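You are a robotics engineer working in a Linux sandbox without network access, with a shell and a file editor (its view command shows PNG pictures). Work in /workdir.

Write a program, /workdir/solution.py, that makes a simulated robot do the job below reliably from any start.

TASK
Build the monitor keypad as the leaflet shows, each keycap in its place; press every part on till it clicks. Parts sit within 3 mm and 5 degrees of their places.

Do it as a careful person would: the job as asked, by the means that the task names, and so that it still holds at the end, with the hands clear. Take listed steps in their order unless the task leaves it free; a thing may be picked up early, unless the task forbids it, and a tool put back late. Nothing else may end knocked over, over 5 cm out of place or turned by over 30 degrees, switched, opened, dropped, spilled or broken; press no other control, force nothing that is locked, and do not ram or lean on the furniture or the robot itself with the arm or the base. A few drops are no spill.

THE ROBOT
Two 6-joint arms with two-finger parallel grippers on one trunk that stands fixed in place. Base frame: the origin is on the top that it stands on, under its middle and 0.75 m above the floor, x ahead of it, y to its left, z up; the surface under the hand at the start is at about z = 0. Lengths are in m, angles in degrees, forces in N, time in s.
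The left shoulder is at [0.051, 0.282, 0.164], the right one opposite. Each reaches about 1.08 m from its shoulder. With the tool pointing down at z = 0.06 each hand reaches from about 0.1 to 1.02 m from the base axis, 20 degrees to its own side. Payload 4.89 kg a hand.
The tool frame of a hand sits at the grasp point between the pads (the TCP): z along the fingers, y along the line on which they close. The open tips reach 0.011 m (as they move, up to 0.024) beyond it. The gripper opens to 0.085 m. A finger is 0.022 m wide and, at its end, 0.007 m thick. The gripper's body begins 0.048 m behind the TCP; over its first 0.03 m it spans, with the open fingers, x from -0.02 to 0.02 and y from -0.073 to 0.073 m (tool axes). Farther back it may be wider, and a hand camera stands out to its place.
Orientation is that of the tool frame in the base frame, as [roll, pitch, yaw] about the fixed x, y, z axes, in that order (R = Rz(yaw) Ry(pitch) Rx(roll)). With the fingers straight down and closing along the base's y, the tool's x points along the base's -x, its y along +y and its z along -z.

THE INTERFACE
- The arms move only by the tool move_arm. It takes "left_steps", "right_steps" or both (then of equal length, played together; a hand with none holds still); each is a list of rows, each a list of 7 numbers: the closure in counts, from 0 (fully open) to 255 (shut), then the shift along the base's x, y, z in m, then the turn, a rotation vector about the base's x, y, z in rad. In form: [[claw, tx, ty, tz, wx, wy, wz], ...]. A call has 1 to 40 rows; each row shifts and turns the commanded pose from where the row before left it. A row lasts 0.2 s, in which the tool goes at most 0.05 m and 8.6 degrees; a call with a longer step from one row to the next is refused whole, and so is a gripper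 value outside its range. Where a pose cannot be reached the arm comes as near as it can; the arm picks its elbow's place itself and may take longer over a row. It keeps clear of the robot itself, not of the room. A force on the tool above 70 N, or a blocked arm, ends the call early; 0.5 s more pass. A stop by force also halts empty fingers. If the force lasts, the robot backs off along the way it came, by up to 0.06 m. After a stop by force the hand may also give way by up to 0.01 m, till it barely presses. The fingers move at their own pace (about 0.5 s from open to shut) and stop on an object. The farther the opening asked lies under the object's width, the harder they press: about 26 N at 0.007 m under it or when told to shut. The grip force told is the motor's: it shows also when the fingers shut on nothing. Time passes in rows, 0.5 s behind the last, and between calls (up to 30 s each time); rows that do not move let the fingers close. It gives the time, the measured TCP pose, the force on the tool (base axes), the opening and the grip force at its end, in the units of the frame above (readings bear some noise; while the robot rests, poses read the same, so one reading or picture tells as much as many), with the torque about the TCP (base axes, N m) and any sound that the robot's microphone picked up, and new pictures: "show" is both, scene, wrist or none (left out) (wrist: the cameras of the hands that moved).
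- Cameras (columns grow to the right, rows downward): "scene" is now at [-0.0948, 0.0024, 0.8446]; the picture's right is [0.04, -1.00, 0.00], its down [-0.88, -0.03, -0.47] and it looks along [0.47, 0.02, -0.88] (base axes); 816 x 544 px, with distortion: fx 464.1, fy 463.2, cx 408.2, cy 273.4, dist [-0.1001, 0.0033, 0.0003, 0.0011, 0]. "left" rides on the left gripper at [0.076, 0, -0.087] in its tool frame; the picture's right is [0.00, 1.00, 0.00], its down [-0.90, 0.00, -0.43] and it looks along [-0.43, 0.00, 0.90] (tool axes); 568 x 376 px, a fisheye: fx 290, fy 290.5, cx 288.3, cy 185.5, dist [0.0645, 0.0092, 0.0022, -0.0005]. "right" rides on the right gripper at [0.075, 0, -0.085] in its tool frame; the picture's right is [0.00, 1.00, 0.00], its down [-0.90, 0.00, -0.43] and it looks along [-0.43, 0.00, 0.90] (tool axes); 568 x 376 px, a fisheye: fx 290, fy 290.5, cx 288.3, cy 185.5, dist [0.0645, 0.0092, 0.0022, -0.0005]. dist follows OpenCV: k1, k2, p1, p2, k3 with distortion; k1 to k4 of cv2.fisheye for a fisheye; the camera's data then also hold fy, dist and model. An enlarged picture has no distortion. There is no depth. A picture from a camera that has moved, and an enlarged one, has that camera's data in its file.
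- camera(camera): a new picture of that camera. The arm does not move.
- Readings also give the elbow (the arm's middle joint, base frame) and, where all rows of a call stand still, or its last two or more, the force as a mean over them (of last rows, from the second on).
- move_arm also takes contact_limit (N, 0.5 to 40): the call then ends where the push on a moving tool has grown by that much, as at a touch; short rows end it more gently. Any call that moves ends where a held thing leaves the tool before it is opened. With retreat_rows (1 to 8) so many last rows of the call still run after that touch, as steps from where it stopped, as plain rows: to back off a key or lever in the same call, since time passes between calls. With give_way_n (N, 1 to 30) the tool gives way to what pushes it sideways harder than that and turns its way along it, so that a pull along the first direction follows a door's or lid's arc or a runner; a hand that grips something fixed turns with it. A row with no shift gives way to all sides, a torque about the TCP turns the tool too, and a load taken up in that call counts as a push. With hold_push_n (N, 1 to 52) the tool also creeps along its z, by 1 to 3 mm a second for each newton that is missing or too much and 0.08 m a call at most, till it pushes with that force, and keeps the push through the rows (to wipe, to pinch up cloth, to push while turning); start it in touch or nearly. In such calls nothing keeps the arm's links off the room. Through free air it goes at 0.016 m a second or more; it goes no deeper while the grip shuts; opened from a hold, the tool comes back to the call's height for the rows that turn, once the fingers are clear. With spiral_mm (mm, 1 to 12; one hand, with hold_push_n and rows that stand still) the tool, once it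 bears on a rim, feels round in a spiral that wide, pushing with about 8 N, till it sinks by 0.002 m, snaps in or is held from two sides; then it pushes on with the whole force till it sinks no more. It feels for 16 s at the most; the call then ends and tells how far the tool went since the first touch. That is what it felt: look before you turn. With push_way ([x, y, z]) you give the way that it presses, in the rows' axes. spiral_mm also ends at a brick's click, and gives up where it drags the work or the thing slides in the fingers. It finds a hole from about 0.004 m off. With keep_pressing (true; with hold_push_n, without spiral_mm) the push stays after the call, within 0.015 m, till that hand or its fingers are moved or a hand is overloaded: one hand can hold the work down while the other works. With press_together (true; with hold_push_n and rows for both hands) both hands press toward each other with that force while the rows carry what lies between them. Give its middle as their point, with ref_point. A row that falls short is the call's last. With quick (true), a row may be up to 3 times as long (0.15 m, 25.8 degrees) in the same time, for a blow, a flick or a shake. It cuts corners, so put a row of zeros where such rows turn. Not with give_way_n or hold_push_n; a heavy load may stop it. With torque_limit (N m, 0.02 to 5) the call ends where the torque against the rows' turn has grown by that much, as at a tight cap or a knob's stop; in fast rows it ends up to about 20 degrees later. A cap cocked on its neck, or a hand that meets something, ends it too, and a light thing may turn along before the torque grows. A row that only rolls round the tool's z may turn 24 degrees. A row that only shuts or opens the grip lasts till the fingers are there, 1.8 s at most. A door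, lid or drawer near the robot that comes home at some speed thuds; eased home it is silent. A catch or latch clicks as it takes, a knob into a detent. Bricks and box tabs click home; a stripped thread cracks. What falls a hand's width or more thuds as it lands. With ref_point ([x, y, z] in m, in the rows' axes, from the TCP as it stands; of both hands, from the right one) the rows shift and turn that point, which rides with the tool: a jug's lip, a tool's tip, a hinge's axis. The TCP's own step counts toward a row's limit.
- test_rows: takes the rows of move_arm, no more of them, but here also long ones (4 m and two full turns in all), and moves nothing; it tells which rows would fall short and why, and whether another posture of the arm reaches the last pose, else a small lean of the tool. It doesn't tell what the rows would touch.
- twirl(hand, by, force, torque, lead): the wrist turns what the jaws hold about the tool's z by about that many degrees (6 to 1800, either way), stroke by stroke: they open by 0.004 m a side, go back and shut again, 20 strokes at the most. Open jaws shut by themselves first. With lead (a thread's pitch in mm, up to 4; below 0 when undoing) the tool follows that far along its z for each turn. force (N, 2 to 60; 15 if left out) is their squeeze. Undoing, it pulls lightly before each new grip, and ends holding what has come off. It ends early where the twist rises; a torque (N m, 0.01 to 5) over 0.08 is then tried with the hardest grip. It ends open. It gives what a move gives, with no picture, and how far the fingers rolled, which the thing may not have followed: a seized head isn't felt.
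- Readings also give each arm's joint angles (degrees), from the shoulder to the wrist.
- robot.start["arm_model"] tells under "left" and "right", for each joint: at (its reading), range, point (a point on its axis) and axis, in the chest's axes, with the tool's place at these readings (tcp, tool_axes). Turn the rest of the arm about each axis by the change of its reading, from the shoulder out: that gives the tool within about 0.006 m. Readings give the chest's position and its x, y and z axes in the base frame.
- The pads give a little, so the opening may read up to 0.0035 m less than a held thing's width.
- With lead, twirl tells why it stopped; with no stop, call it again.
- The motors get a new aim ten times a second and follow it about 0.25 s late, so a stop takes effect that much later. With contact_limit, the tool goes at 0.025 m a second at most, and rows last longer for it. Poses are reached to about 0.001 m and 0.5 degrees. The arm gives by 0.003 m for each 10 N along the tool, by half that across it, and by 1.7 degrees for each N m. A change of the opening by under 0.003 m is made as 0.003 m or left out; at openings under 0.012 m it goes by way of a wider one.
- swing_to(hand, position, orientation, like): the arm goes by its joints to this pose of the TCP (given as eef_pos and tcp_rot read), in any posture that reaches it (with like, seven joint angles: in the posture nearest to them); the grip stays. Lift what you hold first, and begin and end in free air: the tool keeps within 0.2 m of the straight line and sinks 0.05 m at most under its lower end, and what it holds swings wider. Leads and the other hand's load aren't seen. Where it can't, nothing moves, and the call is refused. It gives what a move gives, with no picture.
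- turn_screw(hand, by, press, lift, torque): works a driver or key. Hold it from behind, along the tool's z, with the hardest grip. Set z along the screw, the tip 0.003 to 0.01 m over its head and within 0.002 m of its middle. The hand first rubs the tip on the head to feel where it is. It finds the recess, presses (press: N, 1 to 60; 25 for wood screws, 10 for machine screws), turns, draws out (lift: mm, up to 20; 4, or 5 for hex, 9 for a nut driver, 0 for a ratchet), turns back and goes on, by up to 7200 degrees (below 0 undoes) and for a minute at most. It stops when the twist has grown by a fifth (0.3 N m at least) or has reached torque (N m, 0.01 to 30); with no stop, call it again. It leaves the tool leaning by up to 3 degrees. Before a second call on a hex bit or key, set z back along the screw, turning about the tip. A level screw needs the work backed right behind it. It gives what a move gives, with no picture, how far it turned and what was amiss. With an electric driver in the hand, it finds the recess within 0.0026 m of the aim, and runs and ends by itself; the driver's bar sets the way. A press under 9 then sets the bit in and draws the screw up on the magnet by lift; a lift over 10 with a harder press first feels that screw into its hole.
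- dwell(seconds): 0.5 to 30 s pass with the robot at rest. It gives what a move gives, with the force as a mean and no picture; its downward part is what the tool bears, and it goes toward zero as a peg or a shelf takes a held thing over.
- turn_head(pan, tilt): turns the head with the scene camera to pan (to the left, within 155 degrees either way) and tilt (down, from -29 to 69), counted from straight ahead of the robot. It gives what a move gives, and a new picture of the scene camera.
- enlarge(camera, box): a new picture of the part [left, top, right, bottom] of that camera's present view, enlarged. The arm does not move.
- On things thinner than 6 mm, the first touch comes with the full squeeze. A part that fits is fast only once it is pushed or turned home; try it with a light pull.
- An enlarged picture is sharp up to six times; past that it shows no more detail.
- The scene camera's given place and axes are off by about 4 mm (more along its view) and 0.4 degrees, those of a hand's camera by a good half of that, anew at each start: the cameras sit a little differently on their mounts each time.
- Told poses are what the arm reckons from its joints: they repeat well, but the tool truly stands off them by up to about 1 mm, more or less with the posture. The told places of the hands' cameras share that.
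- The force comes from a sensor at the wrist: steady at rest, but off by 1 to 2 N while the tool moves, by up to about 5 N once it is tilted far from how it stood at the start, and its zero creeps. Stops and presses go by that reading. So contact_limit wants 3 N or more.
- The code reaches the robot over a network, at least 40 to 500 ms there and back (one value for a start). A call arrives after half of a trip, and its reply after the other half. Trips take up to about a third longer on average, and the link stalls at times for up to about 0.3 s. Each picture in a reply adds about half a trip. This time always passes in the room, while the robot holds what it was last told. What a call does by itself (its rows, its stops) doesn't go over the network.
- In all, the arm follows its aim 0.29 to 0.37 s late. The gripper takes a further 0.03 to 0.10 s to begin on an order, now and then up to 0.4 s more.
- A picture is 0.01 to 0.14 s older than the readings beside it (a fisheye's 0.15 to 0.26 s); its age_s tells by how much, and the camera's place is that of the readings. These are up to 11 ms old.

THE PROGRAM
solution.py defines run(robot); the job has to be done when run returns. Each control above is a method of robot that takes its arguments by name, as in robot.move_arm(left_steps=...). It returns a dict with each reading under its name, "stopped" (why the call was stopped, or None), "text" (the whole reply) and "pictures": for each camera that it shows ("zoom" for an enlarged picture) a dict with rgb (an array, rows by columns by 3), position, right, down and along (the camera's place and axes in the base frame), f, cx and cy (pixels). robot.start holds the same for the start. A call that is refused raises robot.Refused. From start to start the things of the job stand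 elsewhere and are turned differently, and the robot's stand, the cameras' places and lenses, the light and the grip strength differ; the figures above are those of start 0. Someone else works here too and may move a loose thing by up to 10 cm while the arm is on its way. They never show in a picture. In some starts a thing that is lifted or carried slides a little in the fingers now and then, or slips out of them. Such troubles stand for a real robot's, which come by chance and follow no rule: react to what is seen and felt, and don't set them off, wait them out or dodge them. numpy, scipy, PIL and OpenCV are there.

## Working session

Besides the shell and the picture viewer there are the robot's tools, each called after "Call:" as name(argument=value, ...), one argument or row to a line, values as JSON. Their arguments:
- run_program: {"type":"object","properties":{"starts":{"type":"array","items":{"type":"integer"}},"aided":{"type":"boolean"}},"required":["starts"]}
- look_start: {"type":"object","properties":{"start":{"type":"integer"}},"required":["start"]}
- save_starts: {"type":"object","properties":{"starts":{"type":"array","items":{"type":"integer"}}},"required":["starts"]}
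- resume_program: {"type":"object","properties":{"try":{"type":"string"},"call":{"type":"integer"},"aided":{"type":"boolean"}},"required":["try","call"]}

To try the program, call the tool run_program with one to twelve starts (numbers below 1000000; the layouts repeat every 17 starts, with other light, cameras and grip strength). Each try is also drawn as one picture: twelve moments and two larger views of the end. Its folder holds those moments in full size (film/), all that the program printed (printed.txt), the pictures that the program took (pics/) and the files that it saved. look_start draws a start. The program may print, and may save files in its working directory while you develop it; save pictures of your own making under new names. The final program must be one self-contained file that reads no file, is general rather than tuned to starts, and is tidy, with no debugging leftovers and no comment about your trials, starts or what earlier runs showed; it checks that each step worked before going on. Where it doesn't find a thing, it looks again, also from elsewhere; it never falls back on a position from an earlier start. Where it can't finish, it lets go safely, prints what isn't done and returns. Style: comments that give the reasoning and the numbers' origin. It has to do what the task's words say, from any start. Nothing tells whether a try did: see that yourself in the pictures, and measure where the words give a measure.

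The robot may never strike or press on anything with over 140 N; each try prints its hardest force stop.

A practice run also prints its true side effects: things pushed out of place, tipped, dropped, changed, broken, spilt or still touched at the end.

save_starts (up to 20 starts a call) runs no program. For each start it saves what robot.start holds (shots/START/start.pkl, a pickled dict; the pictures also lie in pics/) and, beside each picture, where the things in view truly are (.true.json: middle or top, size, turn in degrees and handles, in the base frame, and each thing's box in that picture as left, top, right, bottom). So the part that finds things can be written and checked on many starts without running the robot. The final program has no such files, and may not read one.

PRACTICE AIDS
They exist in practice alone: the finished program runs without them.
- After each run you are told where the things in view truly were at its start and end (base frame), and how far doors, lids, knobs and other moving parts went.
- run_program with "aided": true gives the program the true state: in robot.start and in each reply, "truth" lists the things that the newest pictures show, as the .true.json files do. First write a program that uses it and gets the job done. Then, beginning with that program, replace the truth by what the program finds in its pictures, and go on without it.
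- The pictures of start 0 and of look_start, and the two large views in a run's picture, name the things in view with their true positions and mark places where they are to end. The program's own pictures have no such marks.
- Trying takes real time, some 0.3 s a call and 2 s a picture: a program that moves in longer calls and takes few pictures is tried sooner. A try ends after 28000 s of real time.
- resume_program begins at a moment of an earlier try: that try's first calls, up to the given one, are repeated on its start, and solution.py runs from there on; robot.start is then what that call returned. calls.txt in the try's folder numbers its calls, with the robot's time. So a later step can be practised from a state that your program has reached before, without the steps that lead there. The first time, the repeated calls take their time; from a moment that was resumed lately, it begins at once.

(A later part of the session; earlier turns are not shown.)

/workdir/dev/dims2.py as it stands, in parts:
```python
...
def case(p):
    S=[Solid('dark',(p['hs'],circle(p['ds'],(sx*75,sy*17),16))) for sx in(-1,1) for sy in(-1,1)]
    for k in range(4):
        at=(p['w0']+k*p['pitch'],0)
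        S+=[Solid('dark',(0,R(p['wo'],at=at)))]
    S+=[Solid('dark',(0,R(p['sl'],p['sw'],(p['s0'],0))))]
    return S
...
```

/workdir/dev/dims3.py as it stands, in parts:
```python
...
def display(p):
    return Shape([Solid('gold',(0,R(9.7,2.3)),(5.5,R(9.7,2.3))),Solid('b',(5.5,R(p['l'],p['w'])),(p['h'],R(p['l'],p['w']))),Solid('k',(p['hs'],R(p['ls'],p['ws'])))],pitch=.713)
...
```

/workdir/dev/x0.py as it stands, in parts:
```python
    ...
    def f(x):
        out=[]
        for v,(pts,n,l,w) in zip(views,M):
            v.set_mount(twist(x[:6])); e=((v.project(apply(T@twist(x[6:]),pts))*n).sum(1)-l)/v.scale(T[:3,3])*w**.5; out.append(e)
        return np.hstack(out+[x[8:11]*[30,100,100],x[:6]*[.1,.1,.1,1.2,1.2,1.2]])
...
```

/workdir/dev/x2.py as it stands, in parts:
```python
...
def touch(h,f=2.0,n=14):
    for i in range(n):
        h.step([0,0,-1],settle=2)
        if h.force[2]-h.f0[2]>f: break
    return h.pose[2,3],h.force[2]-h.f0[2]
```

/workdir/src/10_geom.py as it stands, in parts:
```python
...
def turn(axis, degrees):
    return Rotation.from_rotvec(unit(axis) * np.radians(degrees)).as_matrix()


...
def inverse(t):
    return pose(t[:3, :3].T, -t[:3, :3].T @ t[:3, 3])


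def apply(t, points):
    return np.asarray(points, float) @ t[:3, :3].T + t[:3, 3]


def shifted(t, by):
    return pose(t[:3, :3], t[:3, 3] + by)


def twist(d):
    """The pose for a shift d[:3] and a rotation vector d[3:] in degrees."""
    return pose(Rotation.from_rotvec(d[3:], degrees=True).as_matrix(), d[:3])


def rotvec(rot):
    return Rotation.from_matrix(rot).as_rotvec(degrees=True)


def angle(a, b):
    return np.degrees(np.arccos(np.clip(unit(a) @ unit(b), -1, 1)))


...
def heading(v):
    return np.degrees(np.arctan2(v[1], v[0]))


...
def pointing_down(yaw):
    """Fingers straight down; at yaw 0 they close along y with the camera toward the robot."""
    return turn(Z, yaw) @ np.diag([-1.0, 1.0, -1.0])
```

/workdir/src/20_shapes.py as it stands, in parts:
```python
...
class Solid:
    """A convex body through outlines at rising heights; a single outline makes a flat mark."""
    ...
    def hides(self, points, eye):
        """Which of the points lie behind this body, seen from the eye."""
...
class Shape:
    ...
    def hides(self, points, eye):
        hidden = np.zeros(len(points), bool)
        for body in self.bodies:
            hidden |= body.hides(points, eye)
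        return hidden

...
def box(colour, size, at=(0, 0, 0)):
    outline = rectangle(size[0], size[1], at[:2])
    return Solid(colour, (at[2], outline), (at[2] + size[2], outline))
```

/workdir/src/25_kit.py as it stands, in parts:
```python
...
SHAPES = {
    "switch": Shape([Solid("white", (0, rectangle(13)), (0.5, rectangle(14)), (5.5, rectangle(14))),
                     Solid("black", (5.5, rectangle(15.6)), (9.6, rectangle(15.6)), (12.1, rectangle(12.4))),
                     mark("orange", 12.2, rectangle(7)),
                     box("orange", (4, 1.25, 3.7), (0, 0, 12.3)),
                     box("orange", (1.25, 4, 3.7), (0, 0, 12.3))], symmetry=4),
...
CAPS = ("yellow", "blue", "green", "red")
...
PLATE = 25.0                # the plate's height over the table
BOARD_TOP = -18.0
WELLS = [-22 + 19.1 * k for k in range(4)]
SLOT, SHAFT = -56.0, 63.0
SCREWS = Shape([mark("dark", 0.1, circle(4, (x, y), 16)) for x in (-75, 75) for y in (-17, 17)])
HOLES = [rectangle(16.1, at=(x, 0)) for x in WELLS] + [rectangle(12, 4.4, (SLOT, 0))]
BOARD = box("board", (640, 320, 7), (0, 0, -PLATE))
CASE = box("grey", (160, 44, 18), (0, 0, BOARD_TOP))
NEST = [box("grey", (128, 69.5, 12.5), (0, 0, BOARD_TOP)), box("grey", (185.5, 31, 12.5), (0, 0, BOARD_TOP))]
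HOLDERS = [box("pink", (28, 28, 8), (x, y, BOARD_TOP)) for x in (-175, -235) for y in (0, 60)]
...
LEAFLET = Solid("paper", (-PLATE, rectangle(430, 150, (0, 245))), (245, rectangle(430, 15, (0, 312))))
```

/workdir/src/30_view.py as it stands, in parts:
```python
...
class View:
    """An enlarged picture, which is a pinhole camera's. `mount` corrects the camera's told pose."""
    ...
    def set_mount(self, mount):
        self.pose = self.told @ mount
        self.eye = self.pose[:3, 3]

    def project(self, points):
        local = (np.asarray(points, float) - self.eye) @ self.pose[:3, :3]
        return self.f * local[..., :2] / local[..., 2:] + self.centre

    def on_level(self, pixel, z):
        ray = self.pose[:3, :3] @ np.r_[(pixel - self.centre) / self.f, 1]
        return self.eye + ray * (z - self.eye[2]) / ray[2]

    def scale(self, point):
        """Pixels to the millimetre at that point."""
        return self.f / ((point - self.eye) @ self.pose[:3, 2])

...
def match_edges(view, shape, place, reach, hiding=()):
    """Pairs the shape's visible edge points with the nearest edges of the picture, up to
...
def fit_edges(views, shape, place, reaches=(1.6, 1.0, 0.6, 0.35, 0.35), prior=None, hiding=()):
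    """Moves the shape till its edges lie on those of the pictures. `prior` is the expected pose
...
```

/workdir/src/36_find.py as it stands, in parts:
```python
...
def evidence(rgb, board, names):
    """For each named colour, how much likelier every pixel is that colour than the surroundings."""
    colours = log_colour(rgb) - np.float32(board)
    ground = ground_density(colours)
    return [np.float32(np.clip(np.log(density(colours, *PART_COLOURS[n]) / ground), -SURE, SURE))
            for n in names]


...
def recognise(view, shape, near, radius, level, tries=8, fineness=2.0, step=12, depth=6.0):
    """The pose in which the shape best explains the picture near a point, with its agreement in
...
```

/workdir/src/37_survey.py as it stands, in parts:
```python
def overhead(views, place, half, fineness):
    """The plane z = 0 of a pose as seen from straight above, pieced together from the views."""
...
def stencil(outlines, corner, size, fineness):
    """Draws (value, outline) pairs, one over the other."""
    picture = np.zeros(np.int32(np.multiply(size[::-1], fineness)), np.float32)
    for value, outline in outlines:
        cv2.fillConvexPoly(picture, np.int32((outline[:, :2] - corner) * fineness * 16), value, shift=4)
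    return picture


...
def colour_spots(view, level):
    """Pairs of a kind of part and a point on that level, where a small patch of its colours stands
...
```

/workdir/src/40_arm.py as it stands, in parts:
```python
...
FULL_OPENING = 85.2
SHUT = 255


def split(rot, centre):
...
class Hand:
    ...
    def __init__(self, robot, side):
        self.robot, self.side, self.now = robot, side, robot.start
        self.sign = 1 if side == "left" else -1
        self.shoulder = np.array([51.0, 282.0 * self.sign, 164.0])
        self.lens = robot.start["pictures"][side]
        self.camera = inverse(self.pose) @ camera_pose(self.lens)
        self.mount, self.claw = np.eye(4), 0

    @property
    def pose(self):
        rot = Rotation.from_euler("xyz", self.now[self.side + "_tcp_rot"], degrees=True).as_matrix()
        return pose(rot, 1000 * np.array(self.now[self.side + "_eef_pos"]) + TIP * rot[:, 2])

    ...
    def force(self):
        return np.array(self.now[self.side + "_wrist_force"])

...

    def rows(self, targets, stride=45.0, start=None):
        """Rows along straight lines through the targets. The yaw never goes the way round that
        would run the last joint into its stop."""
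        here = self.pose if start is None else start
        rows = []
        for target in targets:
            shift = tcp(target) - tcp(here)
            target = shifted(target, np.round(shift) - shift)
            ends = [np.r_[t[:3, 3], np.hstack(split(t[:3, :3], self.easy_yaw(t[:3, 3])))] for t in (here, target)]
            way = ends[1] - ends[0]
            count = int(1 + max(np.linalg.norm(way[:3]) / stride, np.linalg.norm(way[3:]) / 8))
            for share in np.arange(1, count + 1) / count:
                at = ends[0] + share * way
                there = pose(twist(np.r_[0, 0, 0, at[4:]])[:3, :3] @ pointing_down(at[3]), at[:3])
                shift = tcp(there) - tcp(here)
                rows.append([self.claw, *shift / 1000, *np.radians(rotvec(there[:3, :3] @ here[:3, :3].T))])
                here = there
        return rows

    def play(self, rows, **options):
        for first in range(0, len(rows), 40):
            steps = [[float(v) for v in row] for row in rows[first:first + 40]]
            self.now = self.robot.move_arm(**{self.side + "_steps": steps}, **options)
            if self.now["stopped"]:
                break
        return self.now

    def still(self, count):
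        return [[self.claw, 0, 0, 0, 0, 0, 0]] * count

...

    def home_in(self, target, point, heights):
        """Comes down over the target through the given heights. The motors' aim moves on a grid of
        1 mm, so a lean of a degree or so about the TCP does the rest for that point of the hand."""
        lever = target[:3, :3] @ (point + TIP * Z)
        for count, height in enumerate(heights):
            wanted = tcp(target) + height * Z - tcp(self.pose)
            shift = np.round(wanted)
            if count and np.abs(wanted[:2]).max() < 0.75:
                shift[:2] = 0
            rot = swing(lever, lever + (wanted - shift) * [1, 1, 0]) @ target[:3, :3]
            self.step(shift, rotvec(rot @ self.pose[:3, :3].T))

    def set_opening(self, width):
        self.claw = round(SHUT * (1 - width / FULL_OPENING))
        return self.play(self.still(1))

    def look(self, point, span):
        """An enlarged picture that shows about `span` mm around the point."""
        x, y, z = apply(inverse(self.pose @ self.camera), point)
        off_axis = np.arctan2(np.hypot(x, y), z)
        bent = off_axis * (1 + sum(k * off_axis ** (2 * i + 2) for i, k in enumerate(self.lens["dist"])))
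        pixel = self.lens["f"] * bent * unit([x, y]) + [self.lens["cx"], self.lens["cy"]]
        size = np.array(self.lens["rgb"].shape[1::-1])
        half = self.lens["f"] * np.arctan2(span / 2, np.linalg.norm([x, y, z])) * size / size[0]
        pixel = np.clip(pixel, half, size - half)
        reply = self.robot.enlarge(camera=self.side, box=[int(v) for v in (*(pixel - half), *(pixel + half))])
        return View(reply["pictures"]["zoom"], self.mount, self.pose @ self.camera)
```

```bash
cd /workdir && cat >> src/37_survey.py <<'E'


def merit(agreement, edges):
    """Colour alone is had by any large thing of that colour, and a quarter of the edges by chance."""
    return np.clip(agreement + 0.2, 0, 0.7) * max(edges - 0.25, 0)


class Part:
    """A part that was seen, with the merit of the sighting."""

    def __init__(self, kind, place, merit=1.0):
        self.kind, self.place, self.merit, self.shape = kind, place, merit, SHAPES[kind]

    @property
    def middle(self):
        return apply(self.place, self.shape.middle)

    def near(self, point, distance):
        return np.linalg.norm((self.middle - point)[:2]) < distance


def best_of(parts):
    """The sightings without those that are a poorer reading of the same thing."""
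    kept = []
    for part in sorted(parts, key=lambda p: -p.merit):
        if not any(other.near(part.middle, 14 if part.merit > 0.15 else 22) for other in kept):
            kept.append(part)
    return kept


def find_heaps(views):
    """The yellow cloth as solids that hold it: its folds rise to about 75 mm in its middle."""
    half = np.array([300, 560])
    picture = overhead(views, pose(at=(380, 0, 0)), half, 0.5)
    yellow = np.max(evidence(picture, views[0].board, ("yellow", "gold")), axis=0) > 1.5
    labels, count = ndimage.label(ndimage.binary_opening(yellow, iterations=2))
    heaps = []
    for label in range(1, count + 1):
        points = 2.0 * np.argwhere(labels == label)[:, ::-1] - half + (380, 0)
        if len(points) > 500:
            outline = points[ConvexHull(points).vertices]
            heaps.append(Solid("cloth", (0, outline), (20, outline), (75, (outline + points.mean(0)) / 2)))
    return heaps


def align_plate(view, case, reach):
    """Shifts the case's pose till its holes and screws lie on the dark places of the picture.
    Heights are tried as well, since the camera's told place is least sure along its view."""
    def sharpened(picture):
        return picture - cv2.GaussianBlur(picture, (0, 0), 16)

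    half = np.array([80, 22])
    pattern = sharpened(stencil([(-1, o) for o in HOLES + [s.corners for s in SCREWS.solids]], -half, 2 * half, 2))
    found = []
    for rise in range(-10, 9, 2):
        plane = shifted(case, rise * Z)
        picture = sharpened(np.sqrt(overhead([view], plane, half + reach, 2).mean(2)))
        _, score, _, at = cv2.minMaxLoc(cv2.matchTemplate(picture, pattern, cv2.TM_CCOEFF_NORMED))
        found.append((score, plane @ pose(at=(*(np.array(at) / 2 - reach), 0))))
    rough = max(found, key=lambda f: f[0])[1]
    return fit_edges([view], SCREWS, rough, (2.5, 1.6, 1.0, 0.6, 0.35, 0.35), (rough, [5, 5, 5, 0.5, 0.5, 2]))


def calibrate(views, case):
    """The camera's error on its mount and the case's pose, from the screws as one hand sees them
    with its wrist turned three ways. The plate is level, and its height is known by touch."""
    matches = [match_edges(view, SCREWS, align_plate(view, case, 12)[0], 0.5) for view in views]

    def errors(x):
        out = [x[:6] * [0.1, 0.1, 0.1, 1.2, 1.2, 1.2], x[8:11] * [30, 100, 100]]
        for view, (points, normals, lines, weights) in zip(views, matches):
            view.set_mount(twist(x[:6]))
            pixels = view.project(apply(case @ twist(x[6:]), points))
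            out.append(((pixels * normals).sum(1) - lines) / view.scale(case[:3, 3]) * np.sqrt(weights))
        return np.hstack(out)

    fit = least_squares(errors, np.zeros(12), loss="soft_l1", f_scale=0.15)
    return twist(fit.x[:6]), case @ twist(fit.x[6:]), np.abs(fit.fun).mean()
E
cat > src/50_room.py <<'E'


# ---------------------------------------------------------------- keeping clear, and choosing grips

# A hand may lean about its closing line from 25 degrees with the camera low to 45 with it high.
LEANS = (-25, -12, 0, 15, 30, 45)
ROOMY = 0.6  # the crowding at a quarter of the wanted gap


def hand_points(opening):
    """Points on the fingers, their links, the body and the camera, in the frame of the fingertips."""
    points = []
    for height in (0, 3, 6, 9, 13, 17, 24, 32, 42, 60, 80):
        half = np.interp(height, (6, 20, 42), (11, 13, 20))
        back = np.interp(height, (3, 6, 42), (7.5, 14, 48))
        points += [(x, side * (opening / 2 + y), -height) for side in (-1, 1)
                   for x in np.linspace(-half, half, 7) for y in np.linspace(0, back, 3)]
    points += [(x, y, -height) for height in (100, 150, 250) for x in (-40, 0, 40) for y in (-60, 0, 60)]
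    points += [(x, y, -height) for height in (100, 145) for x in (60, 100) for y in (-25, 25)]
    return np.array(points)


class Room:
    """Where the fixed things stand, and where the parts were last seen."""

    def __init__(self, case):
        self.case, self.heaps, self.loose, self.mounted = case, [], [], []

    def levels(self, point, reach=0.0):
        """The heights of the surfaces under a point or within reach of it, the highest first."""
        x, y, _ = apply(inverse(self.case), point)
        tops = [s.levels[1] for s in [BOARD, CASE] + NEST + HOLDERS
                if s.distance(np.array([x, y, np.mean(s.levels)])) < reach]
        return self.case[2, 3] + np.array(sorted(tops + [-PLATE], reverse=True))

    def fixed_parts(self):
        return [Part(step.kind, self.case @ step.seat) for step in self.mounted]

    def obstacles(self, but=None):
        """Rows of: body, pose, the gap wanted, and its weight. The board is sunk by most of that
        gap, as the tips go down nearly to it; the cloth gives way."""
        found = [(s, self.case, 4, 1) for s in [CASE, box("steel", (9, 9, 12), (SHAFT, 0, 0))] + NEST + HOLDERS]
        found += [(BOARD, shifted(self.case, -3.5 * Z), 4, 1), (LEAFLET, self.case, 16, 1)]
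        found += [(heap, pose(), 20, 0.15) for heap in self.heaps]
        return found + [(p.shape, p.place, 4, 1) for p in self.loose + self.fixed_parts() if p is not but]

    def crowding(self, places, opening, but=None):
        """For each pose of the hand, 0 where all wanted gaps are kept and 1 or more at a touch.
        Nothing overhangs, so the way straight down to a free pose is free as well."""
        points = np.array([apply(place, hand_points(opening)) for place in places])
        total = np.zeros(len(places))
        for body, place, gap, weight in self.obstacles(but):
            local = apply(inverse(place), points)
            close = ((local > body.corners.min(0) - gap) & (local < body.corners.max(0) + gap)).all(-1)
            distance = np.full(close.shape, float(gap))
            distance[close] = np.minimum(body.distance(local[close]), gap)
            total += weight * (1 - distance.min(1) / gap) ** 2
        return total

    def free_spot(self, wish, but):
        """An open place on the board, near the wished one."""
        spots = apply(self.case, [(x, y, BOARD_TOP + 5) for x in range(-280, 281, 10) for y in range(-120, 81, 10)])
        gaps = np.min([body.distance(apply(inverse(place), spots))
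                       for body, place, *_ in self.obstacles(but) if body is not BOARD], axis=0)
        return spots[np.argmax(np.minimum(gaps, 45) - 0.08 * np.linalg.norm(spots - wish, axis=1))] - 5 * Z

    def back_from_leaflet(self, place):
        """The pose, drawn back to where the camera can swing round without meeting the leaflet."""
        beyond = apply(inverse(self.case), place[:3, 3])[1] - 100
        return shifted(place, -max(beyond, 0) * self.case[:3, 1])

    def sight(self, view):
        """The parts that a view shows, but for the leaflet's drawings and those that are mounted."""
        back, found = inverse(self.case), []
        for kind, point in colour_spots(view, PLATE + BOARD_TOP + 7):
            if point[0] < 80 or LEAFLET.hides(apply(back, [point]), apply(back, view.eye))[0]:
                continue
            level = self.levels(point)[0]
            point = view.on_level(view.project(point), level + 7)
            agreement, edges, place = recognise(view, SHAPES[kind], point, 8, level, 2, 1.2, 20)
            found.append(Part(kind, place, merit(agreement, edges)))
        fixed = self.fixed_parts()
        return [p for p in best_of(found) if p.merit > 0.04
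                and not any(f.near(p.middle, 12) and (f.kind == p.kind or p.merit < 0.2) for f in fixed)]

    def note(self, parts):
        """Takes in fresh sightings in place of the older ones of the same things."""
        self.loose = best_of(parts) + [old for old in self.loose if not any(
            new.near(old.middle, 20 if new.kind == old.kind else 10) for new in parts)]


class Grip:
    """A pose of the fingertips, the opening to come down with, and the lean to set down with."""

    def __init__(self, place, opening, cost=0.0, lean=None):
        self.place, self.opening, self.cost, self.lean = place, opening, cost, lean


def mounting_grips(part, offset):
    """Square grips from above on a part that stands upright, `offset` along the pads from its middle."""
    if angle(part.place[:3, 2], Z) > 1:
        return
    width, _, tips = GRIPS[part.kind]
    count = min(part.shape.symmetry, 12)
    for k in range(count):
        rot = part.place[:3, :3] @ pointing_down(360 * k / count)
        yield Grip(pose(rot, part.place[:3, 3] + tips * Z + offset * rot[:, 0]), max(width + 4, 22))


def shifting_grips(part):
    """Grips for moving a part that is hemmed in or has fallen over. Changing the lean between
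    taking and setting down turns it toward upright; from 25 degrees it drops onto its foot."""
    up, corners = part.place[:3, 2], apply(part.place, part.shape.corners)
    centre = apply(part.place, GRIPS[part.kind][1] * Z)
    faces = [np.cross(up, Z) + 1e-6 * X] if part.kind == "knob" else [part.place[:3, 0], part.place[:3, 1]]
    yaws = [heading(f) + quarter for f in faces for quarter in (-90, 90)]
    yaws += list(range(0, 360, 15)) if angle(up, Z) < 30 else []
    for yaw, lean, offset in itertools.product(yaws, LEANS, (0, -4, 4, -7, 7)):
        rot = pointing_down(yaw) @ turn(Y, lean)
        line = rot[:, 1]
        askew = min(min(angle(f, line), angle(f, -line)) for f in faces)
        askew *= part.kind != "knob" or angle(up, Z) > 30
        tilt = np.degrees(np.arctan2(np.cross(up, Z) @ line, up[2]))
        wanted = tilt if part.kind == "display" else tilt - np.clip(tilt, -10, 10)
        last_lean = np.clip(lean + wanted, LEANS[0], LEANS[-1]) if abs(tilt) > 3 else lean
        spin = turn(line, last_lean - lean)
        # The tips go as far past the middle of the gripped faces as the floor allows, both times.
        depth = 4.0
        for now, body in ((rot, corners - centre), (spin @ rot, (corners - centre) @ spin.T)):
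            room = -body[:, 2].min() - 0.6 + offset * now[2, 0] - 11 * abs(now[2, 0])
            depth = min(depth, room / -now[2, 2])
        if depth < 0.7:
            continue
        span = (corners - centre) @ line
        left_over = angle(spin @ up, Z)
        cost = (max(left_over - (0 if part.kind == "display" else 15), 0) / 40 + askew / 30
                + (abs(lean) + abs(last_lean)) / 200 + abs(offset) / 30 - depth / 20)
        at = centre + offset * rot[:, 0] + depth * rot[:, 2] + line * (span.min() + span.max()) / 2
        yield Grip(pose(rot, at), 2 * np.ceil(np.ptp(span) / 2 + 2.5), cost, last_lean)
E
cat >> src/25_kit.py <<'E'

# For each part: its width between the pads, the height of the middle of the faces that the pads
# take, and the height of the fingertips, which must end above the plate when the part is home.
GRIPS = {"switch": (15.6, 7.5, 6.5), "display": (15.6, 10.0, 7.0), "knob": (20.0, 6.0, 3.0),
         **{cap: (18.0, 1.85, 0.5) for cap in CAPS}}


class Step:
    """One part to mount. Its foot meets the case or the switch at height `mouth` and is home at
    `home`. The hand's camera hangs over the nearer end of the case, to see the screws there, and
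    the pads, which are wider than a key, stand off toward the keys that are still to come."""

    def __init__(self, kind, x, mouth, home, on=None):
        self.kind, self.x, self.travel, self.on = kind, x, mouth - home, on
        self.end = -1 if x < 0 else 1
        self.seat = pose(turn(Z, 90 + 90 * self.end), (x, 0, home))
        self.offset = 2 * self.end if x in WELLS else 0
        self.top = home + SHAPES[kind].corners[:, 2].max()

    def __str__(self):
        name = self.kind + " keycap" * (self.kind in CAPS)
        return name + (f" at key {WELLS.index(self.x) + 1}" if self.x in WELLS else "")


# The leaflet's order, with the keys counted from the display.
SWITCH_STEPS = [Step("switch", x, 0, -5.5) for x in WELLS]
STEPS = (SWITCH_STEPS + [Step("display", SLOT, 0, -5.5)]
         + [Step(cap, s.x, 10.5, 6.7, on=s) for cap, s in zip(CAPS, SWITCH_STEPS)]
         + [Step("knob", SHAFT, 12, 1.9)])
E
python3 - <<'E'
s=open('/workdir/src/40_arm.py').read()
s=s.replace("        self.mount, self.claw = np.eye(4), 0\n","        self.mount, self.claw, self.clicks = np.eye(4), 0, 0\n        self.case = self.board = None\n")
s=s.replace("def rows(self, targets, stride=45.0, start=None):","def rows(self, targets, stride=45.0, sweep=8.0):").replace("        here = self.pose if start is None else start\n        rows = []\n","        here, rows = self.pose, []\n").replace("np.linalg.norm(way[3:]) / 8))","np.linalg.norm(way[3:]) / sweep))")
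s=s.replace("""                rows.append([self.claw, *shift / 1000, *np.radians(rotvec(there[:3, :3] @ here[:3, :3].T))])
""","""                rows.append(self.row(shift, rotvec(there[:3, :3] @ here[:3, :3].T)))
""")
s=s.replace("    def rows(self, targets","""    def row(self, shift=(0, 0, 0), rotation=(0, 0, 0)):
        return [self.claw] + [float(v) for v in (*np.divide(shift, 1000), *np.radians(rotation))]

    def rows(self, targets""")
a=s.index("    def play("); b=s.index("    def home_in")
s=s[:a]+'''    def reaches(self, *targets):
        reply = self.robot.test_rows(**{self.side + "_steps": self.rows(targets, 150, 30)[:40]})
        return "every row is in reach" in reply["text"]

    def play(self, rows, settle=0, **options):
        """Plays the rows and `settle` still ones; tells whether they ran to their end."""
        rows = rows + [self.row()] * settle
        for first in range(0, len(rows), 40):
            self.now = self.robot.move_arm(**{self.side + "_steps": rows[first:first + 40]}, **options)
            self.clicks += "snap" in (self.now.get("heard") or "")
            if self.now["stopped"]:
                return False
        return True

    def go(self, *targets, stride=45.0, settle=2, **options):
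        return self.play(self.rows(targets, stride), settle, **options)

    def step(self, shift, rotation=(0, 0, 0)):
        return self.play([self.row(shift, rotation)], 2)

    def feel_down(self, force, lowest, zero=None):
        """Goes down a millimetre at a time till it meets that force or a click, or would pass the
        lowest height. Gives the force met."""
        zero, clicks = self.force[2] if zero is None else zero, self.clicks
        while self.force[2] - zero < force and self.clicks == clicks and self.pose[2, 3] > lowest:
            if not self.step(-Z):
                break
        return self.force[2] - zero

    def ease_off(self, zero):
        """Takes back the part of the aim that only went into bending the arm."""
        for _ in range(3):
            if self.force[2] - zero > 2:
                self.step(np.ceil((self.force[2] - zero - 1) / STIFFNESS) * Z)

'''+s[b:]
s=s.replace("        return self.play(self.still(1))","        self.play([], 1)").replace("SHUT = 255\n","SHUT = 255\nSTIFFNESS = 2.6     # N for each millimetre that the aim lies inside something rigid\n")
s=s.replace('''        return View(reply["pictures"]["zoom"], self.mount, self.pose @ self.camera)''','''        view = View(reply["pictures"]["zoom"], self.mount, self.pose @ self.camera)
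        view.board = self.board
        return view''')
open('/workdir/src/40_arm.py','w').write(s)
E
grep -h "test_rows" -A3 dev/e*.py | head -20; grep -rh "in reach\|fall short" runs/*/printed.txt | cut -c1-400 | head -5
```

```text
    r=robot.test_rows(left_steps=[[0,0,-1.0,0,0,0,0]]); print({k:v for k,v in r.items() if k!='pictures'})
    r=robot.test_rows(left_steps=[[0,0,0.1,0,0,0,0]]); print({k:v for k,v in r.items() if k!='pictures'})
    sw=sorted([c for k,c in parts if k=='switch'],key=lambda c:np.hypot(*(c[:2]-[300,50])))
    for i,miss in((0,(0,0)),(1,(1,1))):
        rel=pick(h,'switch',sw[i],-2); insert(h,'switch',rel,h.case@pose(at=(WELLS[i],0,0)),miss)
{'stopped': None, 'text': 'left hand would fall short: row 1 (row 1: the arm would meet the other arm; short by 0.624 m and 0.0 degrees; no clear posture reaches the last pose from here)', 'left hand would fall short': 'row 1 (row 1: the arm would meet the other arm; short by 0.624 m and 0.0 degrees; no clear posture reaches the last pose from here)', 'truth': [{'name': 'black key switch', 'centre
{'stopped': None, 'text': 'every row is in reach', 'every row is in reach': '', 'truth': [{'name': 'black key switch', 'centre': [0.472, 0.247, 0.015], 'size': [0.016, 0.016, 0.016], 'yaw': 97.0, 'tilt': 0, 'foot_top_z': [0.007, 0.023]}, {'name': 'black key switch', 'centre': [0.477, 0.101, 0.015], 'size': [0.016, 0.016, 0.016], 'yaw': -78.0, 'tilt': 0, 'foot_top_z': [0.007, 0.023]}, {'name': 'bla
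```

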